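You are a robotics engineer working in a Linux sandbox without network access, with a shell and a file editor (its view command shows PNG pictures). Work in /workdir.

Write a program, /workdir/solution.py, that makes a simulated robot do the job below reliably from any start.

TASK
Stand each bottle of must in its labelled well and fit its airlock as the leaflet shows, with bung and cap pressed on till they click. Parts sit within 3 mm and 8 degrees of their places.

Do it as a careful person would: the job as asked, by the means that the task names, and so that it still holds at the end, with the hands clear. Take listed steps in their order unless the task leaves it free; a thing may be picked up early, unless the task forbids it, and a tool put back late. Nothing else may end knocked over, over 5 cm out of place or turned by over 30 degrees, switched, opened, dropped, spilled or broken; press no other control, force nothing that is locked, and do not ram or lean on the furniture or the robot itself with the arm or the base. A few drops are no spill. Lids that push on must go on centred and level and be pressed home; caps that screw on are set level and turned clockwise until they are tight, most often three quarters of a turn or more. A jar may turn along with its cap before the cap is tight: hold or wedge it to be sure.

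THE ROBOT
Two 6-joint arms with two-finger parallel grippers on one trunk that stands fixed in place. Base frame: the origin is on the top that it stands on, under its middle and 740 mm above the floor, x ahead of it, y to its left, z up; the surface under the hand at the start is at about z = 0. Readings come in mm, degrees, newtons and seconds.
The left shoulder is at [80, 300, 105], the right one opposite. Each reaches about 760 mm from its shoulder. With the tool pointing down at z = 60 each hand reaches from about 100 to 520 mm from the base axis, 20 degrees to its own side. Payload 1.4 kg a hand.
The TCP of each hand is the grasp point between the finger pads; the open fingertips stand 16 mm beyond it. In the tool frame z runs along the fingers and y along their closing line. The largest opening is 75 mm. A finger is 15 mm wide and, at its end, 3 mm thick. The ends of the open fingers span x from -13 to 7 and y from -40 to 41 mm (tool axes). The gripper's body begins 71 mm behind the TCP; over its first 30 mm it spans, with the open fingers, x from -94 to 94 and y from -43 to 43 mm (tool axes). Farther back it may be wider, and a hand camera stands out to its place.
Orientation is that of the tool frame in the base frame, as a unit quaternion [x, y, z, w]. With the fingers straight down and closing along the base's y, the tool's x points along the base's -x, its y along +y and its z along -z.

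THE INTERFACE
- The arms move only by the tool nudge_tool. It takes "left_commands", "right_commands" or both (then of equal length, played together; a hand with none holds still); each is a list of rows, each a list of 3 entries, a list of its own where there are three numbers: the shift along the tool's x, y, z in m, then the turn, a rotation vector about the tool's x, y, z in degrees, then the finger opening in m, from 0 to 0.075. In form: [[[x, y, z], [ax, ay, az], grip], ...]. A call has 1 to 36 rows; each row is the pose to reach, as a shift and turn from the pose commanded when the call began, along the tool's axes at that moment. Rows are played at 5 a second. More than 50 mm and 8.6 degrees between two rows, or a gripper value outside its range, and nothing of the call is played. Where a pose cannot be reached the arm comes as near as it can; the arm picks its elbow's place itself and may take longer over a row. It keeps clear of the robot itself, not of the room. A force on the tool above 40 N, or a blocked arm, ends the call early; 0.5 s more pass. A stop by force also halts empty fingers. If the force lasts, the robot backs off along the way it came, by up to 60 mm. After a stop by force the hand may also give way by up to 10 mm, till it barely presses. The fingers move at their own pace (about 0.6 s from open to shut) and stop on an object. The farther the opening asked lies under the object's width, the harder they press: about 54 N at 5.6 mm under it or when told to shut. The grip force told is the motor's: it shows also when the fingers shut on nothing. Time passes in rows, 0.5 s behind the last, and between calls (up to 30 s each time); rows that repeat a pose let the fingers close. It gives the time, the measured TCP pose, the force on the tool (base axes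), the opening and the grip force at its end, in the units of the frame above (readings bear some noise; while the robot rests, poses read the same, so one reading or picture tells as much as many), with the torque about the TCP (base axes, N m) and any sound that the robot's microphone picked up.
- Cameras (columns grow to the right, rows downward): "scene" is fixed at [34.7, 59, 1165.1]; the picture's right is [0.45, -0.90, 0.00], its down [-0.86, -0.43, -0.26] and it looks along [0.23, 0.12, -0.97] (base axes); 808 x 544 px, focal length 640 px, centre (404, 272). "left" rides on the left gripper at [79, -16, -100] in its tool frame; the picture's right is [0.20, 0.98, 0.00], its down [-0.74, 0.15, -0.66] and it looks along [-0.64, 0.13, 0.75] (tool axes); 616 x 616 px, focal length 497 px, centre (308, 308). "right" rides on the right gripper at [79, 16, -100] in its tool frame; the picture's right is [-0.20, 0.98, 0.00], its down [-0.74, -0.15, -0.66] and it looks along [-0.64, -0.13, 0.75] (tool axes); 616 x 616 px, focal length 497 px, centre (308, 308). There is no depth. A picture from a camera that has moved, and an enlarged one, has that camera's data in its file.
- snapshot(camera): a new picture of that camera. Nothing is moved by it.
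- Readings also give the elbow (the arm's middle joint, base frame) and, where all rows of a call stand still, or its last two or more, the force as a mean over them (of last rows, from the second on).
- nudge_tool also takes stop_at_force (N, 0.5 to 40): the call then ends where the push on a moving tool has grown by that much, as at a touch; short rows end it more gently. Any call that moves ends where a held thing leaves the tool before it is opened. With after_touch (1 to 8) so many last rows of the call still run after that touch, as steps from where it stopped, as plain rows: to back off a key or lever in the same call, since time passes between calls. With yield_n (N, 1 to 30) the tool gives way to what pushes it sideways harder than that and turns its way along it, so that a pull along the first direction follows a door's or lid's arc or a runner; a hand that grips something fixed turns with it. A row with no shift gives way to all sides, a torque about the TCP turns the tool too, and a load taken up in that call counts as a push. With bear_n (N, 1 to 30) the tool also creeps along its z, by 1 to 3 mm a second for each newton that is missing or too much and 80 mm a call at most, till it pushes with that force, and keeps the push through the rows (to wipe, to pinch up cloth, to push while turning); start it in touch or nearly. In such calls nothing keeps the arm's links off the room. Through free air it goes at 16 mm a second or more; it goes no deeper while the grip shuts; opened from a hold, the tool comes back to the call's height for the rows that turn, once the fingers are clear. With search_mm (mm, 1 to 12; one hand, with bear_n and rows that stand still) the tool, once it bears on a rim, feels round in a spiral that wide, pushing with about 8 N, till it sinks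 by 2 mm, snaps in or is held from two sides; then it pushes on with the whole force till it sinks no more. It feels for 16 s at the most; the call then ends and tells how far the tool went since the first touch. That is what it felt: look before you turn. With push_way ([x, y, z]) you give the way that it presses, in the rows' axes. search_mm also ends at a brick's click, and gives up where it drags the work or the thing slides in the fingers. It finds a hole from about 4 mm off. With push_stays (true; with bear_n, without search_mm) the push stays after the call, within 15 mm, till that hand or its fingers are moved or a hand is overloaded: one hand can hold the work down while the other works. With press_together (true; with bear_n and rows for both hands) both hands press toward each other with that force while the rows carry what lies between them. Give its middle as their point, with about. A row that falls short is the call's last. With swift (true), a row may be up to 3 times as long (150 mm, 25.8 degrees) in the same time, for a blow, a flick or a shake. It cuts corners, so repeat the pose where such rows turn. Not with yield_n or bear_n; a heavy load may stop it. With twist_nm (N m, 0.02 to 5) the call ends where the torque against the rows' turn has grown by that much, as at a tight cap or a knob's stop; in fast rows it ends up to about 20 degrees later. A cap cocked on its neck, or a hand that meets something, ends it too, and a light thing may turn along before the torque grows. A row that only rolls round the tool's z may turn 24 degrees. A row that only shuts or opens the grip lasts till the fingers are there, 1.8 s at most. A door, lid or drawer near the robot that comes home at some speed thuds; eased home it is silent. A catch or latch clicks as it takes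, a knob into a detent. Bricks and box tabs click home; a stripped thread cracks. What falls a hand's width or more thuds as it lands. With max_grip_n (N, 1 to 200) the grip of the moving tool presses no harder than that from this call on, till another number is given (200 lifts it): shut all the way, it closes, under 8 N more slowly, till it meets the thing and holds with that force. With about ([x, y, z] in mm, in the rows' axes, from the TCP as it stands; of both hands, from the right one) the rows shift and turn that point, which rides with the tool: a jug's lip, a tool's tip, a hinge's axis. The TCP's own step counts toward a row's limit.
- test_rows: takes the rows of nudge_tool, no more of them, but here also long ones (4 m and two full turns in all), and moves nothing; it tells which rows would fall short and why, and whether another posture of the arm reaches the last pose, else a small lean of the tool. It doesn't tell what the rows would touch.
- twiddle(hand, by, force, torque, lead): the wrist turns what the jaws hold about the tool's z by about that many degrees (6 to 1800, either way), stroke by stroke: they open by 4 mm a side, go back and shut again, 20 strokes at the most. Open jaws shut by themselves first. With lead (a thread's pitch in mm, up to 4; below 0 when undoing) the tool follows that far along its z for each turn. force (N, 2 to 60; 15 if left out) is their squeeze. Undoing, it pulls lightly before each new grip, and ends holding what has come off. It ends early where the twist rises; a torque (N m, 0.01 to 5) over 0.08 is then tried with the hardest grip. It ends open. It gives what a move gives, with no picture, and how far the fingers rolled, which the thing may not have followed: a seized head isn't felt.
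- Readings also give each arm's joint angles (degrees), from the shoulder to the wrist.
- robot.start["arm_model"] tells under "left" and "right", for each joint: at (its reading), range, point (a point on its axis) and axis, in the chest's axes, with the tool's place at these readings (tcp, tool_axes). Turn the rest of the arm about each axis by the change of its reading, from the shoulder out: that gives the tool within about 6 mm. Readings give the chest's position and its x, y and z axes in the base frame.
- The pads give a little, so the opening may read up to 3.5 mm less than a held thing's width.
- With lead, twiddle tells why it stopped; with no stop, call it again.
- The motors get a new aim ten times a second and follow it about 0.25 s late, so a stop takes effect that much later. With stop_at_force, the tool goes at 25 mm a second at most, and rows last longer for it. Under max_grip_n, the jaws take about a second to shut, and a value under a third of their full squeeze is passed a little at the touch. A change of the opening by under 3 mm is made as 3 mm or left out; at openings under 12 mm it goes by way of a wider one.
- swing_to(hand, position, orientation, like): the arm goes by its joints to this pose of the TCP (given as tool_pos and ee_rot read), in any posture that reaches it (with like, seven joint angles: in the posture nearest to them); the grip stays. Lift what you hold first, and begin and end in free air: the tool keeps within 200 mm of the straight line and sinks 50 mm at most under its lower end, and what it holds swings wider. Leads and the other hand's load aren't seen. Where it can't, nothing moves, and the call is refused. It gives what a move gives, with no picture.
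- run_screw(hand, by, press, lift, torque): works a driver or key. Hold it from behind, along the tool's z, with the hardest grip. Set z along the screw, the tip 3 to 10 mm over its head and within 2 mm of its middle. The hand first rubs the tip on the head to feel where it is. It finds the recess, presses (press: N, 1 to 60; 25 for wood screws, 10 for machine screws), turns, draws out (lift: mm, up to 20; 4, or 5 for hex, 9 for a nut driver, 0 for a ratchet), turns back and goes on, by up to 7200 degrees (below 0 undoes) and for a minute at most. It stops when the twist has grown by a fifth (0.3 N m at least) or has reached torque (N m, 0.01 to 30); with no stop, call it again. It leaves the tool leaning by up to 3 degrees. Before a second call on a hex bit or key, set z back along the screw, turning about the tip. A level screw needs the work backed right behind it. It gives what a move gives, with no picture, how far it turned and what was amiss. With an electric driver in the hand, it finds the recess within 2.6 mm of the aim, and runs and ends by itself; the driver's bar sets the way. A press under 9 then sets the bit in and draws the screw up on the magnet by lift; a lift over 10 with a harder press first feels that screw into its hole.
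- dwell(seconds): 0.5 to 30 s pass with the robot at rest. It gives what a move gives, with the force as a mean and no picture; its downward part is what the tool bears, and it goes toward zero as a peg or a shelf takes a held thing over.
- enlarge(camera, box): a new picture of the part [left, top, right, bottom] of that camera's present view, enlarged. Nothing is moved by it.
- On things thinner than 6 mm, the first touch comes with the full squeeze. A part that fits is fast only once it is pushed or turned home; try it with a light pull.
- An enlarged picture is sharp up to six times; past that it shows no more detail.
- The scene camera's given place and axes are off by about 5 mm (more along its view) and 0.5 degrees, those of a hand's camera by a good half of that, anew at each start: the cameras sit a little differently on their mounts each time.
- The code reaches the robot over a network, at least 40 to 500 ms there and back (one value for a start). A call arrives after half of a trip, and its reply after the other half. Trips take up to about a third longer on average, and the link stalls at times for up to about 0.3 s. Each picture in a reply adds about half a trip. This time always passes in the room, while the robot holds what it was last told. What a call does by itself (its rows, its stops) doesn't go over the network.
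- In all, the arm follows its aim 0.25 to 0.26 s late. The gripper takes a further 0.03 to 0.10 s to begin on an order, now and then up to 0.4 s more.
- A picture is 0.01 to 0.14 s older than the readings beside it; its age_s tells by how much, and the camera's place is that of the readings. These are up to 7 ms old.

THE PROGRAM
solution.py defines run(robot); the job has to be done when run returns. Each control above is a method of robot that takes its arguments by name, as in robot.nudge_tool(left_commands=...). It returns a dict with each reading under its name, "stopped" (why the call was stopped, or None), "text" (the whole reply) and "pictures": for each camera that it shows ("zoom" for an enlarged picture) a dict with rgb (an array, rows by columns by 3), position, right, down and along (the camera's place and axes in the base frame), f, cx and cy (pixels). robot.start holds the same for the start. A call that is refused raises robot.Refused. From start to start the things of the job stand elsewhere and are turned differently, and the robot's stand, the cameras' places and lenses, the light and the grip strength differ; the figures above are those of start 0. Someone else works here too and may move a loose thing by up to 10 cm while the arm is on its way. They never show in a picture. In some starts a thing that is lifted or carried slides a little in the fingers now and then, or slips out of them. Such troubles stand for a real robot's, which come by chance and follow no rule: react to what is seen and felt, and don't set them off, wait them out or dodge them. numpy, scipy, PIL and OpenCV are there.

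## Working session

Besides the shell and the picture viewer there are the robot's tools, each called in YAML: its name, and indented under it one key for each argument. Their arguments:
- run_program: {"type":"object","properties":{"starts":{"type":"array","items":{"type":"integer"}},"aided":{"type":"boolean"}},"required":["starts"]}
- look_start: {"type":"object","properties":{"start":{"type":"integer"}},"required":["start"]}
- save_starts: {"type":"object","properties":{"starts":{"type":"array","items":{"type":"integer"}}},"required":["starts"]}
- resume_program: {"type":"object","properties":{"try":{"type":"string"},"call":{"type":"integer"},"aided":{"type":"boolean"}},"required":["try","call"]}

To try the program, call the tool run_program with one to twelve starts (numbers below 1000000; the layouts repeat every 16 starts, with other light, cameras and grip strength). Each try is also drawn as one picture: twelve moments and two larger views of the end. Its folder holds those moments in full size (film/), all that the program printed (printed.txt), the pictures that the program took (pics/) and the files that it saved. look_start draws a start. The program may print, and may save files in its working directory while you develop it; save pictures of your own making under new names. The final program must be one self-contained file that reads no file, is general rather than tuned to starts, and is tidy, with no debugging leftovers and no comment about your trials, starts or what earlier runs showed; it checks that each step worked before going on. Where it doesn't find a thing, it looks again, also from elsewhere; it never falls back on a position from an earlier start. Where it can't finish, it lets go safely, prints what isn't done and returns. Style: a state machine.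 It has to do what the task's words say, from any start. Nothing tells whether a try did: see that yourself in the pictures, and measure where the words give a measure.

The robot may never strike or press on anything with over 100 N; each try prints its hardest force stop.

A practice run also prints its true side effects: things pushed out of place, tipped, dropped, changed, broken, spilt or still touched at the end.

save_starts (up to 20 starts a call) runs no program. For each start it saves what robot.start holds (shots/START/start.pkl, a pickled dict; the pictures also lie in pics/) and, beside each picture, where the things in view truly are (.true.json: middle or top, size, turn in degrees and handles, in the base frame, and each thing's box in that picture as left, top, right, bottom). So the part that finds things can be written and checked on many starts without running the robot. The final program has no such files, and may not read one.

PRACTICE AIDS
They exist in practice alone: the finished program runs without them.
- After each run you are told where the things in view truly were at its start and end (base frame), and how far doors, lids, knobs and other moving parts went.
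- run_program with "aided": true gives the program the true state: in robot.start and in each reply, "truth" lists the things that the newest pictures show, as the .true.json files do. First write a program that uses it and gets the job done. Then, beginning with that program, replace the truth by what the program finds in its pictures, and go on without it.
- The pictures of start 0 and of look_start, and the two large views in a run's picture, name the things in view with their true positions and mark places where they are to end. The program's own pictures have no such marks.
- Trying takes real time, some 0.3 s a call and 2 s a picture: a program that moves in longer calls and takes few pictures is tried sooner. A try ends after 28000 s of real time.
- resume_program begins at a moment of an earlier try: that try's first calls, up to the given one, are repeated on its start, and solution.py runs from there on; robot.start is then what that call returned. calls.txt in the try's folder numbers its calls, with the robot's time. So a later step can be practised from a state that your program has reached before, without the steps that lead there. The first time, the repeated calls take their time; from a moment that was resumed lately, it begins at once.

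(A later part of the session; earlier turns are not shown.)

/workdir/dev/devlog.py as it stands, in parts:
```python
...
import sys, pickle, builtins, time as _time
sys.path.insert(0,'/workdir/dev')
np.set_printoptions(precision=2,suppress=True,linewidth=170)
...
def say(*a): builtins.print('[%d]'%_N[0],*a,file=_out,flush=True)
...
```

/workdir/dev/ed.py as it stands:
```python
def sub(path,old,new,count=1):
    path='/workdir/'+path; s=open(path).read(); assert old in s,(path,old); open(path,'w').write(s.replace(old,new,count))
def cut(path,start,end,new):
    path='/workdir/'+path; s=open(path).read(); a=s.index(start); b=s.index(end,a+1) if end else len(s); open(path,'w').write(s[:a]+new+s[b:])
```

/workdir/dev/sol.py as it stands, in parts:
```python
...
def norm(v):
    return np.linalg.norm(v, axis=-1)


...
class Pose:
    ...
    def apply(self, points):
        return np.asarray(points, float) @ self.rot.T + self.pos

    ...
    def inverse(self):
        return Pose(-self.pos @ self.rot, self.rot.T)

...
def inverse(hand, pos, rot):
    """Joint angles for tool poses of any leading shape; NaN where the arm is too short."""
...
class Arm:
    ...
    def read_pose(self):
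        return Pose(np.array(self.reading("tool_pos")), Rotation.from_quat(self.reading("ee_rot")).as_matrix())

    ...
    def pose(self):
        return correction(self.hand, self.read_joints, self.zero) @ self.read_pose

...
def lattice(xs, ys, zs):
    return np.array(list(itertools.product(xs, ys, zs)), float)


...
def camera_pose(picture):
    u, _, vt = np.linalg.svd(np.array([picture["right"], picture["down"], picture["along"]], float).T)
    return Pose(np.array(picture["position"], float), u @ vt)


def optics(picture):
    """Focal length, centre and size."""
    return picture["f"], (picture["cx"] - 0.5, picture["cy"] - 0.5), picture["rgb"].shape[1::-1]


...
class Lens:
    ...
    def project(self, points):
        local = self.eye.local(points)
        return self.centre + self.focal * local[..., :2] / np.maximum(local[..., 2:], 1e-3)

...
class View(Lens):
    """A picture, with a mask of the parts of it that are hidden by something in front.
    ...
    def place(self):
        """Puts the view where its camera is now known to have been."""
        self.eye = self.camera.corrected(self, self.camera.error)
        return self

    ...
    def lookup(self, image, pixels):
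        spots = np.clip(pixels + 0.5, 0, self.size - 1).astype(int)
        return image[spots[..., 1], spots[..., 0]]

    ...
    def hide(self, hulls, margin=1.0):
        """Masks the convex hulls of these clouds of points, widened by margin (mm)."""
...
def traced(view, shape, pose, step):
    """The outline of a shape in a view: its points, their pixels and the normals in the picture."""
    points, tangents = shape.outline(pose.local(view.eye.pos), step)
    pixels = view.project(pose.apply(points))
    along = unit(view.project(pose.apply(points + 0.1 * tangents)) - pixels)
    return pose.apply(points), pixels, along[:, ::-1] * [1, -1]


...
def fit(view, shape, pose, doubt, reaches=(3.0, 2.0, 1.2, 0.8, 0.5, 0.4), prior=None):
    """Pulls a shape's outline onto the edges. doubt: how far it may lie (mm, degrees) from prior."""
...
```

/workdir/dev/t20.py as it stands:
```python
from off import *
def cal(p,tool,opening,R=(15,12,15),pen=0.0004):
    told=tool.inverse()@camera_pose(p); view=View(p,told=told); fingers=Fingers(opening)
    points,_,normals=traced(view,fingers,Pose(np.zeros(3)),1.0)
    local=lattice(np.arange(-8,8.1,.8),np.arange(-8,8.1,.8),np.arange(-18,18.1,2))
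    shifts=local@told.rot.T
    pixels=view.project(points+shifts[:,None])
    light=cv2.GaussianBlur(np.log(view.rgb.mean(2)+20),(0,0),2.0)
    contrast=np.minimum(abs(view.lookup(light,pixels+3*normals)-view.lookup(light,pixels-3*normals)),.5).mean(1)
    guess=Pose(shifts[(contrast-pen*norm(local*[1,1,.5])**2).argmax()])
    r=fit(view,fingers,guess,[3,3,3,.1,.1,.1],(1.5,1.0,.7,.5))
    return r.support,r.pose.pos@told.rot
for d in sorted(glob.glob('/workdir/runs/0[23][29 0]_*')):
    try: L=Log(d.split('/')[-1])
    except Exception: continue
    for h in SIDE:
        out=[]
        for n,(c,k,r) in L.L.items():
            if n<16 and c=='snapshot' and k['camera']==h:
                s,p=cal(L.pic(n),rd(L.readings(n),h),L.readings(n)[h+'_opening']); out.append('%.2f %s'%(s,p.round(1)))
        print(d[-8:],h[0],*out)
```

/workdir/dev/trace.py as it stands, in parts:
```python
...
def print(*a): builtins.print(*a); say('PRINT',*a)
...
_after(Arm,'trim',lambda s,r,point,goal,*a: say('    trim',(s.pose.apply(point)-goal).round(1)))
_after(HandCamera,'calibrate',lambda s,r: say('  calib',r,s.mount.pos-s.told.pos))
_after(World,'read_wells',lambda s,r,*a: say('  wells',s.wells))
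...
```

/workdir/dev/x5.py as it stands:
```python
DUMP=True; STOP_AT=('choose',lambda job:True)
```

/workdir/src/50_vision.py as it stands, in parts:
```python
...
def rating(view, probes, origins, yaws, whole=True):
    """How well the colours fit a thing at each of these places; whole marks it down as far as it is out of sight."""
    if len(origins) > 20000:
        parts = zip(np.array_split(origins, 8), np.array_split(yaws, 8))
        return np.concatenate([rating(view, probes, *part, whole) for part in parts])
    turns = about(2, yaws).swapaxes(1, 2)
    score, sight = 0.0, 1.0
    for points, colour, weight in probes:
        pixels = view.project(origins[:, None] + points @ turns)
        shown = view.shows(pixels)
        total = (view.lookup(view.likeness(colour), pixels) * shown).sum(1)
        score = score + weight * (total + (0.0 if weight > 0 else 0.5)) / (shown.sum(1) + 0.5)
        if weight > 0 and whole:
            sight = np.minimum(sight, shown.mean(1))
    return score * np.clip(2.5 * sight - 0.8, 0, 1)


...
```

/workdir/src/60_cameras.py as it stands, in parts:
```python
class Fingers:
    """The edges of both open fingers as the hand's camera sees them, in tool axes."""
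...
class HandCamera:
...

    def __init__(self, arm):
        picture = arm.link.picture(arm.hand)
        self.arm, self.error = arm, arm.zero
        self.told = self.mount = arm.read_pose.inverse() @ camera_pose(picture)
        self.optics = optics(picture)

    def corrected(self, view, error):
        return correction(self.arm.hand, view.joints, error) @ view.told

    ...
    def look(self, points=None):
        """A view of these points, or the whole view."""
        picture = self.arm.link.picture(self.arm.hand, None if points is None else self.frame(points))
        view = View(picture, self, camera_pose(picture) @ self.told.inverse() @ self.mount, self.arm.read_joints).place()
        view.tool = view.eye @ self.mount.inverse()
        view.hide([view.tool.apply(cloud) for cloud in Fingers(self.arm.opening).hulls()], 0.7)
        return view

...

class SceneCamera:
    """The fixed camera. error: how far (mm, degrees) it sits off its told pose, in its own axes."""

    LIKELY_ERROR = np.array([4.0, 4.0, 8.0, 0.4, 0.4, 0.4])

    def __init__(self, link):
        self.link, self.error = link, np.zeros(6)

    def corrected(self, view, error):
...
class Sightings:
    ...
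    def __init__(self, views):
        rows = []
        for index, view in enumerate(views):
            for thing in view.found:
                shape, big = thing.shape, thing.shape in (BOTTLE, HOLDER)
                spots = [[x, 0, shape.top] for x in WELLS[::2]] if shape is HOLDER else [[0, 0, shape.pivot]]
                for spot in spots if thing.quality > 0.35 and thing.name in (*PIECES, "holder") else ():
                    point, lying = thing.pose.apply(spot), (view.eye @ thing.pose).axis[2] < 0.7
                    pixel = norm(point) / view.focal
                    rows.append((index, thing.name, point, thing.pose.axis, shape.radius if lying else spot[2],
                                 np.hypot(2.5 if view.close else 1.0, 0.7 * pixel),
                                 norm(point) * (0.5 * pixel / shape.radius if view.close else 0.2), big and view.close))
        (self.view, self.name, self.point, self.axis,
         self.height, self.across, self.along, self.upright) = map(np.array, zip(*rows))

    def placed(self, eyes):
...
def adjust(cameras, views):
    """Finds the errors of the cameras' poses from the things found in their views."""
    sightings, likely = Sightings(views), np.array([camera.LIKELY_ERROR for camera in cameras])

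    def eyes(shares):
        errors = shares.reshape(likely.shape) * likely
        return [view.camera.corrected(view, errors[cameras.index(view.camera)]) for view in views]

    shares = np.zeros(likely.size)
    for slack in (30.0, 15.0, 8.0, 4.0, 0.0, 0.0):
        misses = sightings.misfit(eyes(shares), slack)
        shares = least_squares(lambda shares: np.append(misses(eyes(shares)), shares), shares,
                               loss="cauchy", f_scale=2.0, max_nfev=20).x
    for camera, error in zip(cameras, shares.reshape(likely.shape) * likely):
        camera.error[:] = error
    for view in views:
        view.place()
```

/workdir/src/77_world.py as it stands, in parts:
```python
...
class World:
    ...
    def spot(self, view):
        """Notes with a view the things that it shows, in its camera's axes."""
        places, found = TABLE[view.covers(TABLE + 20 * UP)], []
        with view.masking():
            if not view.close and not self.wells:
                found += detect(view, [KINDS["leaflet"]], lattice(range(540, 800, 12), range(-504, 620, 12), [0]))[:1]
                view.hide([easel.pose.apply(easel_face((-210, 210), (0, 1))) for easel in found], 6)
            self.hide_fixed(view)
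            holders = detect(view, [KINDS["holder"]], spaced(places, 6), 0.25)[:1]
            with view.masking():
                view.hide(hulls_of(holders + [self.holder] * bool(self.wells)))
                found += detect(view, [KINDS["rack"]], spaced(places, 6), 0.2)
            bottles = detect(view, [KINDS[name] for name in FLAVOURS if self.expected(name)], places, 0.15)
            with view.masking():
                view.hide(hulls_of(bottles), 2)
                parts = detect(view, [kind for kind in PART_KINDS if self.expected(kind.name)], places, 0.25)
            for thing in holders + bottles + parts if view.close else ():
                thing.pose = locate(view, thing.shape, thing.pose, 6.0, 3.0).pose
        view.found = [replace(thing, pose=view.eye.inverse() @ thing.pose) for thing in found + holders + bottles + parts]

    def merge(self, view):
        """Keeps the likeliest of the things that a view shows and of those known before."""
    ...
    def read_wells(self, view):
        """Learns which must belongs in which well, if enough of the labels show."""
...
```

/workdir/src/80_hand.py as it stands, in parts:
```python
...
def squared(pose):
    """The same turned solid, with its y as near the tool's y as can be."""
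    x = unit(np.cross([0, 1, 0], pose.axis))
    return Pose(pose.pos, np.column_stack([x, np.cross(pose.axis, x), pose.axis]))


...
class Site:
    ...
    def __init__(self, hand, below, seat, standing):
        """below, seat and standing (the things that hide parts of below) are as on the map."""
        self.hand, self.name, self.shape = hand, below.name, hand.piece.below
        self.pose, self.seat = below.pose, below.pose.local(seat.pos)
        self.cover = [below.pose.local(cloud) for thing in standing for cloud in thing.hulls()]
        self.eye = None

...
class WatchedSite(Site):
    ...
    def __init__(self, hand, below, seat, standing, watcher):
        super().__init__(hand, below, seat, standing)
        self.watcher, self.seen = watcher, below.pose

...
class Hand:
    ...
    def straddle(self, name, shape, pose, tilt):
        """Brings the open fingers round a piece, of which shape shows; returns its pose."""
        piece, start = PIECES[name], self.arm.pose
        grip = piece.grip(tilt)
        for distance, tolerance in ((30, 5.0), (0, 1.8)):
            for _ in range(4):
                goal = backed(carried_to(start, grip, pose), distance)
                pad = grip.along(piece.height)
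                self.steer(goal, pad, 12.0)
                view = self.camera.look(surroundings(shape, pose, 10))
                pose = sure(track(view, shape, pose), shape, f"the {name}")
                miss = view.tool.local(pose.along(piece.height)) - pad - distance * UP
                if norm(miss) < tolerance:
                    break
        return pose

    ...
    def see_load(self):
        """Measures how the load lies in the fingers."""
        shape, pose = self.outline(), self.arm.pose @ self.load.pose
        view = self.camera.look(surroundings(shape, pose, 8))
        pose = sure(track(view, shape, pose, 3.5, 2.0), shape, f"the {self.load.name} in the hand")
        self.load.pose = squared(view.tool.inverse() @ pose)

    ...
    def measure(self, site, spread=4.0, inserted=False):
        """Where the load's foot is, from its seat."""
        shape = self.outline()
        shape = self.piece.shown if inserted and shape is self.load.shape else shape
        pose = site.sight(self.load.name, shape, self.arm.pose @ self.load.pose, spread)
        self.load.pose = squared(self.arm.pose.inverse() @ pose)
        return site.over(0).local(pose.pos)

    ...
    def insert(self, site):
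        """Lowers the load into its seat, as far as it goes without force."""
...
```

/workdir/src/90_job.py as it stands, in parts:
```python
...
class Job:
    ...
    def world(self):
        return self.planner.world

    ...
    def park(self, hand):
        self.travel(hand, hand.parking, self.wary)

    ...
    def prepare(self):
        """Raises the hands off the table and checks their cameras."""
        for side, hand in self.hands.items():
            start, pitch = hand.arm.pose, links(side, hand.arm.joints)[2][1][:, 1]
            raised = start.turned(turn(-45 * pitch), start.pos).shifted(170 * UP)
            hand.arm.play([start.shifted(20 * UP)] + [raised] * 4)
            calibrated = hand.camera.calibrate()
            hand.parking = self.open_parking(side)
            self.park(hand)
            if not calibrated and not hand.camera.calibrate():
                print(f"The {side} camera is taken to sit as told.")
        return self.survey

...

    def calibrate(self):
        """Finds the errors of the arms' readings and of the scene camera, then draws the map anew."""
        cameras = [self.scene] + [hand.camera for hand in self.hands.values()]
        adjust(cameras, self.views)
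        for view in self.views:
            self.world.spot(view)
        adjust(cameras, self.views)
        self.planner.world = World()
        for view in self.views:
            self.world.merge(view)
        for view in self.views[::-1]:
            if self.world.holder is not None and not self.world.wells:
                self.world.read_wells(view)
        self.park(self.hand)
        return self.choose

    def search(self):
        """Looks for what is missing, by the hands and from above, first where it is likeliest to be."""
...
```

```bash
cd /workdir/dev && cat > /tmp/e1.py <<'E'
import sys; sys.path.insert(0,'/workdir/dev')
from ed import *
cut('src/60_cameras.py','    def __init__(self, arm):\n        picture','    def corrected','''    def __init__(self, arm):
        picture = arm.link.picture(arm.hand)
        self.arm, self.error = arm, arm.zero
        self.mount, self.support = arm.read_pose.inverse() @ camera_pose(picture), 0.6
        self.optics = optics(picture)

''')
cut('src/60_cameras.py','        view = View(picture, self, camera_pose(picture) @','        view.hide([view.tool','''        view = View(picture, self, self.arm.read_pose @ self.mount, self.arm.read_joints).place()
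''')
sub('src/60_cameras.py','view.hide([view.tool.apply(cloud) for cloud in Fingers','view.hide([self.arm.pose.apply(cloud) for cloud in Fingers')
cut('src/60_cameras.py','    def calibrate(self):','class SceneCamera','''    def calibrate(self):
        """Finds how the camera sits on its mount from the outline of the open fingers; the best fit counts."""
        view = View(self.arm.link.picture(self.arm.hand), told=self.mount)
        fingers = Fingers(self.arm.opening)
        points, _, normals = traced(view, fingers, Pose(np.zeros(3)), 1.0)
        local = lattice(np.arange(-8, 8.1, 0.8), np.arange(-8, 8.1, 0.8), np.arange(-18, 18.1, 2))
        shifts = local @ self.mount.rot.T
        pixels = view.project(points + shifts[:, None])
        light = cv2.GaussianBlur(np.log(view.rgb.mean(2) + 20), (0, 0), 2.0)
        contrast = abs(view.lookup(light, pixels + 3 * normals) - view.lookup(light, pixels - 3 * normals))
        guess = Pose(shifts[(np.minimum(contrast, 0.5).mean(1) - 0.0004 * norm(local * [1, 1, 0.5]) ** 2).argmax()])
        result = fit(view, fingers, guess, [3, 3, 3, 0.1, 0.1, 0.1], (1.5, 1.0, 0.7, 0.5))
        if result.support > self.support:
            self.mount, self.support = result.pose.inverse() @ self.mount, result.support


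''')
sub('src/80_hand.py','miss = view.tool.local(pose','miss = self.arm.pose.local(pose')
sub('src/80_hand.py','squared(view.tool.inverse() @ pose)','squared(self.arm.pose.inverse() @ pose)')
sub('src/90_job.py','''            calibrated = hand.camera.calibrate()
''','''            hand.camera.calibrate()
''')
sub('src/90_job.py','''            if not calibrated and not hand.camera.calibrate():
                print(f"The {side} camera is taken to sit as told.")
''','''            if hand.camera.support < 0.9:
                hand.camera.calibrate()
''')
sub('dev/trace.py',"say('  calib',r,s.mount.pos-s.told.pos)","say('  calib',s.support,s.mount.pos)")
sub('src/60_cameras.py','''        (self.view, self.name, self.point, self.axis,
         self.height, self.across, self.along, self.upright) = map(np.array, zip(*rows))
''','''        self.count = len(rows)
        (self.view, self.name, self.point, self.axis,
         self.height, self.across, self.along, self.upright) = map(np.array, zip(*rows) if rows else [[]] * 8)
''')
sub('src/60_cameras.py','''    for slack in (30.0, 15.0, 8.0, 4.0, 0.0, 0.0):
''','''    for slack in (30.0, 15.0, 8.0, 4.0, 0.0, 0.0) if sightings.count else ():
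''')
E
python3 /tmp/e1.py; cd ..; grep -n "\.tool\b" src/*.py | grep view; python3 dev/build.py devlog.py trace.py x5.py; python3 dev/t20.py 2>&1 | head -30
```

```text
_start44 l 0.97 [-0.6  0.7  1.1] 0.94 [-0.5  0.6  1.1] 1.00 [-0.8  2.1  0.5]
_start44 r 0.84 [ 0.2  3.5 -2.8] 0.85 [-0.   3.5 -2.7] 0.84 [ 0.1  4.1 -2.3]
_start32 l 0.82 [3.1 4.7 2.1] 0.82 [3.1 4.7 2.2] 0.88 [2.8 4.3 2.1]
_start32 r 1.00 [-0.1 -1.2 -3.7] 1.00 [-0.4 -1.2 -3.7] 0.88 [-0.6 -1.  -3.7]
_start33 l 0.89 [-0.9 -2.7  3.5] 0.90 [-1.  -2.6  3.5] 0.89 [-0.7 -1.5  3.1]
_start33 r 0.88 [-1.2  3.7  5.8] 0.88 [-1.5  3.7  5.8] 0.89 [-1.2  3.4  6.3]
_start34 l 0.68 [-1.4  1.2  5.1] 0.72 [-1.4  1.2  5.3] 0.79 [-1.   0.4  5.5]
_start34 r 1.00 [3.2 1.1 0.1] 0.99 [3.  1.2 0.1] 0.93 [2.7 0.8 0.5]
_start36 l 0.99 [-4.  -1.4  7. ] 1.00 [-4.  -1.4  7. ] 1.00 [-3.9 -0.8  6.9]
_start36 r 0.82 [0.3 1.1 3.8] 0.84 [0.  1.2 3.8] 0.89 [0.2 1.6 3.7]
_start37 l 0.99 [-0.5  1.5  3.2] 0.97 [-0.5  1.5  3.2] 0.88 [-0.4  1.8  4. ]
_start37 r 0.88 [-0.4  2.9 -1. ] 0.82 [-0.6  2.9 -0.9] 0.88 [-0.7  2.6 -0.4]
_start38 l 1.00 [ 2.7 -3.1  0.2] 1.00 [ 2.7 -3.   0.3] 0.97 [ 1.9 -2.5 -0.3]
_start38 r 0.99 [ 2.  -0.3  0.3] 0.99 [ 1.7 -0.3  0.1] 0.99 [1.1 0.1 0.4]
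_start39 l 0.90 [-0.7  0.4 -5.5] 0.89 [-0.7  0.4 -5.4] 0.88 [-0.8  2.2 -5.9]
_start39 r 0.85 [ 1.  -0.1 -0.2] 0.86 [ 0.7  0.  -0.1] 0.85 [ 0.9  0.8 -0.2]
_start35 l 0.97 [-0.8  2.9  3.9] 1.00 [-0.8  2.4  4. ]
_start35 r 0.74 [ 1.1  3.2 -1.5] 0.82 [ 0.9  3.5 -1.1]
start103 l 0.97 [-2.9  1.   1.5] 1.00 [-2.8  0.   2. ]
start103 r 1.00 [ 1.   2.1 -1.1] 0.90 [ 0.6  2.5 -0.7]
start104 l 1.00 [-0.8  0.7  1.2] 0.95 [-0.8  1.3  1.2]
start104 r 0.82 [-0.9  0.8 -3.6] 0.88 [-1.3  1.3 -3. ]
start106 l 1.00 [-4.6 -0.7  2.7] 1.00 [-4.  -1.1  3.2]
start106 r 0.93 [-1.4 -1.8 -2.2] 0.88 [-1.6 -1.9 -1.9]
start110 l 1.00 [-1.2  1.2 11.7] 1.00 [-1.2  0.3 12.5] 1.00 [-0.3 -0.4 12.6]
start110 r 0.95 [ 2.   2.2 -4.5] 0.85 [ 2.   2.7 -3.7]
start111 l 1.00 [ 1.1 -2.2 -5.3] 0.95 [ 1.1 -0.8 -5.7]
start111 r 0.99 [ 0.7 -1.3  3.9] 0.88 [ 0.4 -0.2  4.1]
start112 l 0.82 [1.2 3.8 4.5] 0.84 [1.3 2.6 4.8]
start112 r 0.82 [1.2 5.  1.3] 0.88 [0.8 4.8 1.6]
```

run_program:
  starts: [131]

```text
start 131: the program ran to its end; ended at 178 s after 47 calls; force stops 0; side effects: none; picture: runs/031_start131/film.png
truly, at the start (base frame, mm): bottle holder middle [210.0, -116.0, 19.0], turned -176.0 degrees; plum must bottle middle [419.0, 28.0, 71.0], turned 172.0 degrees; airlock cup middle [307.0, -572.0, 32.0], turned -57.0 degrees; airlock bell middle [294.0, -285.0, 17.0], turned -17.0 degrees; grape must bottle middle [108.0, 68.0, 71.0], turned -48.0 degrees; airlock cup middle [397.0, -226.0, 32.0], turned 5.0 degrees; airlock bell middle [489.0, -302.0, 17.0], turned 69.0 degrees; quince must bottle middle [439.0, -107.0, 71.0], turned 8.0 degrees; airlock cup middle [135.0, -582.0, 32.0], turned 118.0 degrees; airlock bell middle [334.0, -413.0, 17.0], turned 142.0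 degrees; rubber bung middle [163.0, -264.0, 14.0], turned -72.0 degrees; airlock cap middle [336.0, -225.0, 12.0], turned -70.0 degrees; rubber bung middle [518.0, 245.0, 14.0], turned -54.0 degrees; airlock cap middle [323.0, -714.0, 12.0], turned 101.0 degrees; rubber bung middle [445.0, 163.0, 14.0], turned 65.0 degrees; airlock cap middle [311.0, -352.0, 12.0], turned 93.0 degrees
truly, at the end (base frame, mm): bottle holder middle [210.0, -116.0, 19.0], turned -176.0 degrees; plum must bottle middle [419.0, 28.0, 71.0], turned 172.0 degrees; airlock cup middle [307.0, -572.0, 32.0], turned -57.0 degrees; airlock bell middle [294.0, -285.0, 17.0], turned -17.0 degrees; grape must bottle middle [108.0, 68.0, 71.0], turned -48.0 degrees; airlock cup middle [397.0, -226.0, 32.0], turned 5.0 degrees; airlock bell middle [489.0, -302.0, 17.0], turned 69.0 degrees; quince must bottle middle [439.0, -107.0, 71.0], turned 8.0 degrees; airlock cup middle [135.0, -582.0, 32.0], turned 118.0 degrees; airlock bell middle [334.0, -413.0, 17.0], turned 142.0 degrees; rubber bung middle [163.0, -264.0, 14.0], turned -72.0 degrees; airlock cap middle [336.0, -225.0, 12.0], turned -70.0 degrees; rubber bung middle [518.0, 245.0, 14.0], turned -54.0 degrees; airlock cap middle [323.0, -714.0, 12.0], turned 101.0 degrees; rubber bung middle [445.0, 163.0, 14.0], turned 65.0 degrees; airlock cap middle [311.0, -352.0, 12.0], turned 93.0 degrees
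```

run_program:
  starts: [112,129,130,117,118,103,104,121,106,107,110,111]

```text
start 112: the simulator could not run this start; take another

start 129: the program ran to its end; ended at 297 s after 55 calls; force stops 0; side effects: none; picture: runs/032_start129/film.png
truly, at the start (base frame, mm): bottle holder middle [299.0, 87.0, 19.0], turned -93.0 degrees; plum must bottle middle [414.0, 304.0, 71.0], turned 143.0 degrees; airlock cup middle [505.0, -76.0, 32.0], turned -90.0 degrees; airlock bell middle [419.0, 96.0, 17.0], turned -128.0 degrees; grape must bottle middle [282.0, 395.0, 71.0], turned 95.0 degrees; airlock cup middle [115.0, -55.0, 32.0], turned -158.0 degrees; airlock bell middle [192.0, -140.0, 17.0], turned 176.0 degrees; quince must bottle middle [496.0, -1.0, 71.0], turned -112.0 degrees; airlock cup middle [344.0, -215.0, 32.0], turned -52.0 degrees; airlock bell middle [535.0, -265.0, 17.0], turned 41.0 degrees; rubber bung middle [619.0, 239.0, 14.0], turned 113.0 degrees; airlock cap middle [358.0, -460.0, 12.0], turned 32.0 degrees; rubber bung middle [187.0, 185.0, 14.0], turned -158.0 degrees; airlock cap middle [406.0, -106.0, 12.0], turned 30.0 degrees; rubber bung middle [216.0, 269.0, 14.0], turned 71.0 degrees; airlock cap middle [290.0, -308.0, 12.0], turned -162.0 degrees
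truly, at the end (base frame, mm): bottle holder middle [299.0, 87.0, 19.0], turned -93.0 degrees; plum must bottle middle [414.0, 304.0, 71.0], turned 143.0 degrees; airlock cup middle [505.0, -76.0, 32.0], turned -90.0 degrees; airlock bell middle [419.0, 96.0, 17.0], turned -128.0 degrees; airlock cup middle [115.0, -55.0, 32.0], turned -158.0 degrees; airlock bell middle [192.0, -140.0, 17.0], turned 176.0 degrees; quince must bottle middle [496.0, -1.0, 71.0], turned -112.0 degrees; airlock cup middle [344.0, -215.0, 32.0], turned -52.0 degrees; airlock bell middle [535.0, -265.0, 17.0], turned 41.0 degrees; rubber bung middle [619.0, 239.0, 14.0], turned 113.0 degrees; airlock cap middle [358.0, -460.0, 12.0], turned 32.0 degrees; rubber bung middle [187.0, 185.0, 14.0], turned -158.0 degrees; airlock cap middle [406.0, -106.0, 12.0], turned 30.0 degrees; rubber bung middle [216.0, 269.0, 14.0], turned 71.0 degrees; airlock cap middle [290.0, -308.0, 12.0], turned -162.0 degrees

start 130: the simulator could not run this start; take another

start 117: the program ran to its end; ended at 245 s after 50 calls; force stops 0; side effects: none; picture: runs/032_start117/film.png
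truly, at the start (base frame, mm): bottle holder middle [256.0, -52.0, 19.0], turned -20.0 degrees; plum must bottle middle [207.0, 289.0, 71.0], turned 127.0 degrees; airlock cup middle [236.0, -277.0, 32.0], turned 98.0 degrees; airlock bell middle [276.0, -183.0, 17.0], turned -92.0 degrees; grape must bottle middle [443.0, 400.0, 71.0], turned -159.0 degrees; airlock cup middle [208.0, -399.0, 32.0], turned -6.0 degrees; airlock bell middle [544.0, -444.0, 17.0], turned -109.0 degrees; quince must bottle middle [197.0, 110.0, 71.0], turned 112.0 degrees; airlock cup middle [150.0, -275.0, 32.0], turned 118.0 degrees; airlock bell middle [318.0, -234.0, 17.0], turned -7.0 degrees; rubber bung middle [403.0, 198.0, 14.0], turned 34.0 degrees; airlock cap middle [286.0, -535.0, 12.0], turned -93.0 degrees; rubber bung middle [317.0, 132.0, 14.0], turned -2.0 degrees; airlock cap middle [305.0, -453.0, 12.0], turned 156.0 degrees; airlock cap middle [351.0, -357.0, 12.0], turned 36.0 degrees; airlock holder middle [440.0, -320.0, 15.0], turned -90.0 degrees
truly, at the end (base frame, mm): bottle holder middle [256.0, -52.0, 19.0], turned -20.0 degrees; plum must bottle middle [207.0, 289.0, 71.0], turned 127.0 degrees; airlock cup middle [236.0, -277.0, 32.0], turned 98.0 degrees; airlock bell middle [276.0, -183.0, 17.0], turned -92.0 degrees; grape must bottle middle [443.0, 400.0, 71.0], turned -159.0 degrees; airlock cup middle [208.0, -399.0, 32.0], turned -6.0 degrees; airlock bell middle [544.0, -444.0, 17.0], turned -109.0 degrees; quince must bottle middle [197.0, 110.0, 71.0], turned 112.0 degrees; airlock cup middle [150.0, -275.0, 32.0], turned 118.0 degrees; airlock bell middle [318.0, -234.0, 17.0], turned -7.0 degrees; airlock cap middle [286.0, -535.0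, 12.0], turned -93.0 degrees; rubber bung middle [317.0, 132.0, 14.0], turned -2.0 degrees; airlock cap middle [305.0, -453.0, 12.0], turned 156.0 degrees; airlock cap middle [351.0, -357.0, 12.0], turned 36.0 degrees

start 118: the simulator could not run this start; take another

start 103: the program did not end by itself; ended at 43 s after 30 calls; force stops 0; side effects: none; picture: runs/032_start103/film.png
truly, at the start (base frame, mm): bottle holder middle [374.0, 202.0, 19.0], turned -8.0 degrees; plum must bottle middle [230.0, 425.0, 71.0], turned 131.0 degrees; airlock cup middle [582.0, -117.0, 32.0], turned 20.0 degrees; airlock bell middle [571.0, 197.0, 17.0], turned 90.0 degrees; grape must bottle middle [137.0, 636.0, 71.0], turned 23.0 degrees; airlock cup middle [354.0, -31.0, 17.0], turned 80.0 degrees; airlock bell middle [265.0, -29.0, 17.0], turned 154.0 degrees; quince must bottle middle [510.0, 339.0, 71.0], turned -100.0 degrees; airlock cup middle [222.0, 54.0, 32.0], turned -100.0 degrees; airlock bell middle [509.0, -122.0, 17.0], turned 50.0 degrees; rubber bung middle [388.0, 313.0, 14.0], turned 131.0 degrees; airlock cap middle [525.0, 23.0, 12.0], turned -98.0 degrees; airlock cap middle [111.0, -123.0, 12.0], turned -124.0 degrees; rubber bung middle [202.0, 544.0, 14.0], turned 96.0 degrees; airlock cap middle [249.0, -204.0, 12.0], turned -85.0 degrees; airlock holder middle [440.0, -120.0, 15.0], turned -90.0 degrees
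truly, at the end (base frame, mm): bottle holder middle [374.0, 202.0, 19.0], turned -8.0 degrees; plum must bottle middle [230.0, 425.0, 71.0], turned 131.0 degrees; airlock cup middle [582.0, -117.0, 32.0], turned 20.0 degrees; airlock bell middle [571.0, 197.0, 17.0], turned 90.0 degrees; grape must bottle middle [137.0, 636.0, 71.0], turned 23.0 degrees; airlock cup middle [354.0, -31.0, 17.0], turned 80.0 degrees; airlock bell middle [265.0, -29.0, 17.0], turned 154.0 degrees; quince must bottle middle [510.0, 339.0, 71.0], turned -100.0 degrees; airlock cup middle [222.0, 54.0, 32.0], turned -100.0 degrees; airlock bell middle [509.0, -122.0, 17.0], turned 50.0 degrees; rubber bung middle [388.0, 313.0, 14.0], turned 131.0 degrees; airlock cap middle [525.0, 23.0, 12.0], turned -98.0 degrees; rubber bung middle [217.0, 342.0, 14.0], turned -95.0 degrees; airlock cap middle [111.0, -123.0, 12.0], turned -124.0 degrees; rubber bung middle [202.0, 544.0, 14.0], turned 96.0 degrees; airlock cap middle [249.0, -204.0, 12.0], turned -85.0 degrees

start 104: the simulator could not run this start; take another

start 121: the program did not end by itself; ended at 48 s after 31 calls; force stops 0; side effects: none; picture: runs/032_start121/film.png
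truly, at the start (base frame, mm): bottle holder middle [301.0, 77.0, 19.0], turned 72.0 degrees; plum must bottle middle [428.0, 436.0, 71.0], turned 16.0 degrees; airlock bell middle [434.0, -14.0, 17.0], turned 76.0 degrees; grape must bottle middle [179.0, 319.0, 71.0], turned 89.0 degrees; airlock cup middle [626.0, -254.0, 32.0], turned -172.0 degrees; airlock bell middle [347.0, -218.0, 17.0], turned 135.0 degrees; quince must bottle middle [456.0, 63.0, 71.0], turned 168.0 degrees; airlock bell middle [371.0, -469.0, 17.0], turned 121.0 degrees; rubber bung middle [138.0, -8.0, 14.0], turned 8.0 degrees; airlock cap middle [187.0, -298.0, 12.0], turned -16.0 degrees; rubber bung middle [275.0, 404.0, 14.0], turned -89.0 degrees; airlock cap middle [256.0, -215.0, 12.0], turned -24.0 degrees; rubber bung middle [372.0, 303.0, 14.0], turned 138.0 degrees; airlock cap middle [256.0, -302.0, 12.0], turned -122.0 degrees; airlock holder middle [440.0, -320.0, 15.0], turned -90.0 degrees; leaflet middle [675.0, 29.0, 133.0], turned -88.0 degrees
truly, at the end (base frame, mm): bottle holder middle [301.0, 77.0, 19.0], turned 72.0 degrees; plum must bottle middle [428.0, 436.0, 71.0], turned 16.0 degrees; airlock cup middle [386.0, -152.0, 32.0], turned 125.0 degrees; airlock bell middle [434.0, -14.0, 17.0], turned 76.0 degrees; grape must bottle middle [179.0, 319.0, 71.0], turned 89.0 degrees; airlock cup middle [626.0, -254.0, 32.0], turned -172.0 degrees; airlock bell middle [347.0, -218.0, 17.0], turned 135.0 degrees; quince must bottle middle [456.0, 63.0, 71.0], turned 168.0 degrees; airlock cup middle [449.0, -104.0, 32.0], turned -152.0 degrees; airlock bell middle [371.0, -469.0, 17.0], turned 121.0 degrees; rubber bung middle [138.0, -8.0, 14.0], turned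 8.0 degrees; airlock cap middle [187.0, -298.0, 12.0], turned -16.0 degrees; rubber bung middle [275.0, 404.0, 14.0], turned -89.0 degrees; airlock cap middle [256.0, -215.0, 12.0], turned -24.0 degrees; rubber bung middle [372.0, 303.0, 14.0], turned 138.0 degrees; airlock cap middle [256.0, -302.0, 12.0], turned -122.0 degrees

start 106: the simulator could not run this start; take another

start 107: the program did not end by itself; ended at 39 s after 31 calls; force stops 0; side effects: none; picture: runs/032_start107/film.png
truly, at the start (base frame, mm): bottle holder middle [315.0, 1.0, 19.0], turned -96.0 degrees; plum must bottle middle [485.0, 150.0, 71.0], turned 115.0 degrees; airlock cup middle [142.0, -74.0, 32.0], turned 134.0 degrees; airlock bell middle [365.0, -454.0, 17.0], turned -88.0 degrees; grape must bottle middle [573.0, 339.0, 71.0], turned -170.0 degrees; airlock cup middle [417.0, 62.0, 32.0], turned 98.0 degrees; airlock bell middle [184.0, -224.0, 17.0], turned 95.0 degrees; quince must bottle middle [447.0, -87.0, 71.0], turned 89.0 degrees; airlock cup middle [514.0, -207.0, 32.0], turned 178.0 degrees; airlock bell middle [386.0, -180.0, 17.0], turned 58.0 degrees; rubber bung middle [116.0, 146.0, 14.0], turned -118.0 degrees; airlock cap middle [310.0, -262.0, 12.0], turned 44.0 degrees; rubber bung middle [478.0, 272.0, 14.0], turned -142.0 degrees; airlock cap middle [282.0, -359.0, 12.0], turned 50.0 degrees; rubber bung middle [319.0, 217.0, 14.0], turned -47.0 degrees; airlock cap middle [268.0, -471.0, 12.0], turned 61.0 degrees
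truly, at the end (base frame, mm): bottle holder middle [315.0, 1.0, 19.0], turned -96.0 degrees; plum must bottle middle [485.0, 150.0, 71.0], turned 115.0 degrees; airlock cup middle [142.0, -74.0, 32.0], turned 134.0 degrees; airlock bell middle [365.0, -454.0, 17.0], turned -88.0 degrees; grape must bottle middle [573.0, 339.0, 71.0], turned -170.0 degrees; airlock cup middle [417.0, 62.0, 32.0], turned 98.0 degrees; quince must bottle middle [447.0, -87.0, 71.0], turned 89.0 degrees; airlock cup middle [514.0, -207.0, 32.0], turned 178.0 degrees; rubber bung middle [116.0, 146.0, 14.0], turned -118.0 degrees; airlock cap middle [310.0, -262.0, 12.0], turned 44.0 degrees; rubber bung middle [478.0, 272.0, 14.0], turned -142.0 degrees; airlock cap middle [282.0, -359.0, 12.0], turned 50.0 degrees; rubber bung middle [319.0, 217.0, 14.0], turned -47.0 degrees; airlock cap middle [268.0, -471.0, 12.0], turned 61.0 degrees

start 110: the program ran to its end; ended at 273 s after 59 calls; force stops 0; side effects: none; picture: runs/032_start110/film.png
truly, at the start (base frame, mm): bottle holder middle [310.0, -200.0, 19.0], turned -90.0 degrees; plum must bottle middle [154.0, -209.0, 71.0], turned 58.0 degrees; airlock cup middle [580.0, -492.0, 32.0], turned -35.0 degrees; airlock bell middle [300.0, -671.0, 17.0], turned -154.0 degrees; grape must bottle middle [133.0, 93.0, 71.0], turned 130.0 degrees; airlock cup middle [467.0, -184.0, 32.0], turned -5.0 degrees; airlock bell middle [352.0, -523.0, 17.0], turned -125.0 degrees; quince must bottle middle [436.0, -1.0, 71.0], turned -64.0 degrees; airlock cup middle [472.0, -662.0, 32.0], turned 128.0 degrees; airlock bell middle [433.0, -315.0, 17.0], turned 56.0 degrees; rubber bung middle [122.0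, 1.0, 14.0], turned 84.0 degrees; airlock cap middle [404.0, -95.0, 12.0], turned -175.0 degrees; rubber bung middle [580.0, 106.0, 14.0], turned -27.0 degrees; airlock cap middle [291.0, -509.0, 12.0], turned 54.0 degrees; rubber bung middle [206.0, -25.0, 14.0], turned -85.0 degrees; airlock cap middle [333.0, -420.0, 12.0], turned 64.0 degrees
truly, at the end (base frame, mm): bottle holder middle [310.0, -200.0, 19.0], turned -90.0 degrees; plum must bottle middle [154.0, -209.0, 71.0], turned 58.0 degrees; airlock cup middle [580.0, -492.0, 32.0], turned -35.0 degrees; airlock bell middle [300.0, -671.0, 17.0], turned -154.0 degrees; grape must bottle middle [133.0, 93.0, 71.0], turned 130.0 degrees; airlock cup middle [467.0, -184.0, 32.0], turned -5.0 degrees; quince must bottle middle [436.0, -1.0, 71.0], turned -64.0 degrees; airlock cup middle [472.0, -662.0, 32.0], turned 128.0 degrees; airlock bell middle [433.0, -315.0, 17.0], turned 56.0 degrees; rubber bung middle [122.0, 1.0, 14.0], turned 84.0 degrees; airlock cap middle [404.0, -95.0, 12.0], turned -175.0 degrees; rubber bung middle [580.0, 106.0, 14.0], turned -27.0 degrees; rubber bung middle [206.0, -25.0, 14.0], turned -85.0 degrees; leaflet middle [627.0, -210.0, 133.0], turned -90.0 degrees; airlock holder middle [440.0, -520.0, 15.0], turned -90.0 degrees

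start 111: the simulator could not run this start; take another
```

```bash
cd /workdir && free -m && nproc && df -h /workdir | tail -1 && cat /sys/fs/cgroup/memory.max /sys/fs/cgroup/memory.peak /sys/fs/cgroup/memory.events 2>/dev/null; for d in runs/032_*; do echo "== $d: $(ls $d | tr '\n' ' ')"; tail -n 3 $d/printed.txt 2>/dev/null | cut -c1-300; tail -n 3 $d/dev.txt 2>/dev/null | cut -c1-200; done
```

```text
               total        used        free      shared  buff/cache   available
Mem:            3984         291        3782          13          71        3693
Swap:              0           0           0
2
/dev/vda        252G  5.2G   77G   7% /
== runs/032_start103: calls.txt dev.txt film film.png map pics printed.txt solution.py 
[7]   calib 1.0 [ 79.47  15.74 -98.16]
[8] STATE survey t=17
[18]   map + holder(452,184)0.30 leaflet(696,179)0.63 rack(432,-123)0.96 plum(218,413)0.24 grape(130,627)0.50 quince(500,333)0.50 bung(194,535)0.85 bung(380,306)0.78 cup(573,-119)0.90 cup(215,49)0.63 
== runs/032_start104: dev.txt map pics printed.txt solution.py 
[19]   map + holder(161,-6)0.92 leaflet(660,-24)0.55 plum(372,218)0.37 grape(435,21)0.52 quince(306,53)0.51 bung(362,137)0.77 bung(155,219)0.76 bung(60,71)0.76 cup(550,-293)0.89 cup(492,-61)0.83 cup~(
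[31]   map + cap(348,-516)0.88 -  missing []
[31] STATE explore t=29
== runs/032_start106: dev.txt map pics printed.txt solution.py 
[16]   map + holder(301,201)0.58 leaflet(684,107)0.73 rack(434,-121)0.96 plum(567,479)0.42 quince(295,558)0.55 bung(181,165)0.83 bung(116,493)0.72 cup(531,-159)0.82 cup(528,-265)0.81 cup(156,-47)0.66 
[25]   map + grape(173,416)0.35 bung(396,458)0.88 -  missing []
[25] STATE explore t=30
== runs/032_start107: calls.txt dev.txt film film.png map pics printed.txt solution.py 
[8]   calib 0.95 [  77.68   15.78 -104.49]
[9] STATE survey t=16
[19]   map + holder(309,15)0.97 leaflet(671,-95)0.55 rack(435,-304)0.82 plum(476,163)0.50 grape(566,356)0.63 quince(442,-72)0.54 bung(312,233)0.84 bung(108,160)0.82 bung(471,289)0.80 cup(510,-191)0.79
== runs/032_start110: calls.txt dev.txt film film.png fit log.pkl map pics printed.txt solution.py state views.pkl 
[58]     fit HOLDER s1.00 v0.53 at [ 297.7 -203.1   38.6] lean [0.3 0.1] moved 2.0 0.3
[58]   wells {'plum': 96.0, 'grape': 0.0, 'quince': -96.0}
[59] STATE choose t=273
== runs/032_start111: dev.txt map pics printed.txt solution.py 
[16]   map + holder(209,222)0.78 leaflet(696,396)0.73 rack(414,8)0.80 plum(346,523)0.37 grape(416,796)0.73 quince(423,665)0.67 bung(269,771)0.94 bung(209,735)0.92 cup(409,50)0.91 cup(224,-148)0.89 cup
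[25]   map + bung(122,476)0.70 -  missing ['bell']
[25] STATE explore t=30
== runs/032_start112: dev.txt map pics printed.txt solution.py 
[20]   map + holder(282,237)0.53 leaflet(659,215)0.71 rack(442,-242)0.77 plum(361,-12)0.47 grape(481,440)0.28 bung(463,212)0.90 cup~(531,-234)0.86 cup(162,-88)0.65 bell(516,-182)0.94 bell(383,-217)0.6
[32]   map + grape(480,430)0.57 bung(401,458)0.85 cup~(59,-220)0.29 cap(254,-425)0.74 - grape(481,440) missing ['quince', 'bung', 'cup']
[32] STATE explore t=45
== runs/032_start117: calls.txt dev.txt film film.png fit log.pkl map pics printed.txt solution.py state views.pkl 
[49]     fit HOLDER s0.98 v1.00 at [278.9 -47.4  35.3] lean [-1.   0.1] moved 3.8 1.0
[49]   wells {}
[50] STATE choose t=245
== runs/032_start118: dev.txt map pics printed.txt solution.py 
[9]   calib 0.8875 [  81.52   14.02 -101.32]
[9] STATE survey t=19
[14]   map + holder(341,271)0.35 grape(310,625)0.66 quince(197,278)0.65 bung(502,633)0.81 cup(215,160)0.72 cup~(274,520)0.42 cup~(614,0)0.36 bell(499,-274)0.95 cap(457,-176)0.95 cap(117,-5)0.93 cap(17
== runs/032_start121: calls.txt dev.txt film film.png map pics printed.txt solution.py 
[8]   calib 1.0 [ 79.37  13.84 -99.29]
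[9] STATE survey t=23
[19]   map + holder(298,76)0.41 leaflet(563,611)0.30 rack(441,-319)0.95 plum(514,-83)0.16 grape(174,317)0.64 bung(368,304)0.94 bung(136,-9)0.93 bung(269,403)0.79 cup(628,-250)0.82 cup(386,-150)0.62 cu
== runs/032_start129: calls.txt dev.txt film film.png fit log.pkl map pics printed.txt solution.py state views.pkl 
[54]     fit HOLDER s0.97 v0.96 at [301.1  88.1  29.8] lean [1.6 0.2] moved 8.5 1.6
[54]   wells {}
[55] STATE choose t=297
== runs/032_start130: dev.txt map pics printed.txt solution.py 
[14]   map + holder(271,133)0.69 leaflet(671,84)0.89 rack(498,-124)0.51 plum(394,83)0.26 grape(489,278)0.58 bung(102,130)0.68 bung(393,280)0.57 cup(419,-276)0.80 cup(494,-97)0.75 cup(124,-184)0.65 bel
[21]   map + quince(264,500)0.49 -  missing ['bung', 'cap']
[21] STATE explore t=29
```

```bash
cd /workdir && cat > /tmp/e2.py <<'E'
import sys; sys.path.insert(0,'/workdir/dev')
from ed import *
sub('src/50_vision.py','''    if len(origins) > 20000:
        parts = zip(np.array_split(origins, 8), np.array_split(yaws, 8))''','''    if len(origins) * len(probes[0][0]) > 100000:
        parts = zip(np.array_split(origins, 8), np.array_split(yaws, 8))''')
sub('src/77_world.py','''for thing in found + holders + bottles + parts]
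''','''for thing in found + holders + bottles + parts]
        view.maps.clear()
''')
sub('src/90_job.py','''                self.world.read_wells(view)
        self.park(self.hand)
''','''                self.world.read_wells(view)
        self.views.clear()
        self.park(self.hand)
''')
E
python3 /tmp/e2.py; python3 dev/build.py devlog.py trace.py x5.py; export OMP_NUM_THREADS=1 OPENBLAS_NUM_THREADS=1; python3 dev/t22.py 031 | tail -5; python3 dev/vw.py 031 1; cp v/a.png v/a131.png; python3 dev/vw.py 032_start117 1;  cp v/a.png v/a117.png; for r in 031_start131 032_start110 032_start117 032_start129; do grep -E "ADJUST|wells" runs/$r/dev.txt | cut -c1-250; done
```

```text
[(853, 1359, 3), (853, 1359, 3)] 12
spot scene peak MB 196 kept 1 8.0s rss 223 max 384
spot hand peak MB 49 kept 0 2.4s rss 252 max 384
spot all peak MB 196 kept 6 29.1s rss 252 max 396
adjust peak MB 0 kept 0 1.5s rss 253 max 396
[46]   ADJUST [-0.5  1.8 -6.2 -0.1 -0.1 -0.1] [-1.4 -0.3 -0.4  3.8  0.7  1.2] [ 0.3 -0.1  0.4 -0.1 -1.5 -2.8] [16, 18, 1, 4, 6, 5, 3, 3, 3, 5, 5, 2]
[46]   ADJUST [-1.3  2.2 -3.3 -0.1 -0.1  0.1] [-1.2  0.7 -1.1  3.7  0.7  1. ] [-0.2 -0.   0.2  0.2 -1.8 -3.2] [16, 16, 1, 3, 6, 6, 3, 3, 3, 5, 5, 2]
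[46]   wells {}
[46]   wells {}
[46]   wells {}
[46]   wells {}
[46]   wells {}
[46]   wells {}
[46]   wells {'plum': 96.0, 'grape': 0.0, 'quince': -96.0}
[58]   ADJUST [ -1.1   2.1 -23.3  -0.3   0.2   0.5] [-0.1 -0.3  0.3  2.5 -0.6  2.9] [-1.1 -1.4  0.4  4.9 -0.6 -3.8] [14, 14, 4, 2, 2, 1, 0, 1, 3, 2, 3, 1, 2, 4, 3, 4, 4]
[58]   ADJUST [ -1.8   3.3 -14.5  -0.4   0.3   0.4] [ 0.5 -0.8  1.6  2.  -0.2  3.5] [-1.1  0.   1.2  3.5 -0.9 -3.7] [14, 14, 4, 2, 1, 1, 1, 1, 3, 3, 3, 2, 3, 4, 3, 4, 4]
[58]   wells {}
[58]   wells {}
[58]   wells {}
[58]   wells {}
[58]   wells {}
[58]   wells {}
[58]   wells {}
[58]   wells {}
[58]   wells {'plum': 96.0, 'grape': 0.0, 'quince': -96.0}
[49]   ADJUST [-1.  -1.9  4.9  0.  -0.9 -0.9] [-0.6  0.8 -0.3 -2.9  2.1 -1. ] [ 2.4  0.3  0.4 -7.   0.3 -1.8] [14, 13, 4, 8, 9, 1, 2, 3, 4, 1, 6, 6, 6]
[49]   ADJUST [-2.5 -3.4  5.3  0.2 -0.8 -0.7] [-0.5  0.4 -0.8 -2.4  2.3 -0.8] [ 1.3  1.6 -2.1 -5.6 -0.5 -2.6] [13, 12, 3, 8, 9, 1, 3, 3, 3, 2, 7, 5, 4]
[49]   wells {}
[49]   wells {}
[49]   wells {}
[49]   wells {}
[49]   wells {}
[49]   wells {}
[49]   wells {}
[49]   wells {}
[49]   wells {}
[49]   wells {}
[49]   wells {}
[49]   wells {}
[49]   wells {}
[54]   ADJUST [ 0.8 -2.7 -0.3  0.1  0.  -1.6] [-1.9 -0.2  0.9  0.6 -1.5  2.5] [ 1.3  2.4 -2.5 -1.7  0.7  2.5] [17, 13, 5, 3, 6, 4, 4, 4, 7, 11, 2, 3]
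[54]   ADJUST [ 0.8 -2.3 -2.7  0.1 -0.  -1.7] [-1.9 -0.4  0.9  0.6 -1.5  2.7] [ 1.2  1.2 -1.6 -2.1  0.5  2.4] [16, 12, 7, 4, 7, 4, 4, 4, 7, 8, 3, 1]
[54]   wells {}
[54]   wells {}
[54]   wells {}
[54]   wells {}
[54]   wells {}
[54]   wells {}
[54]   wells {}
[54]   wells {}
[54]   wells {}
[54]   wells {}
[54]   wells {}
[54]   wells {}
```

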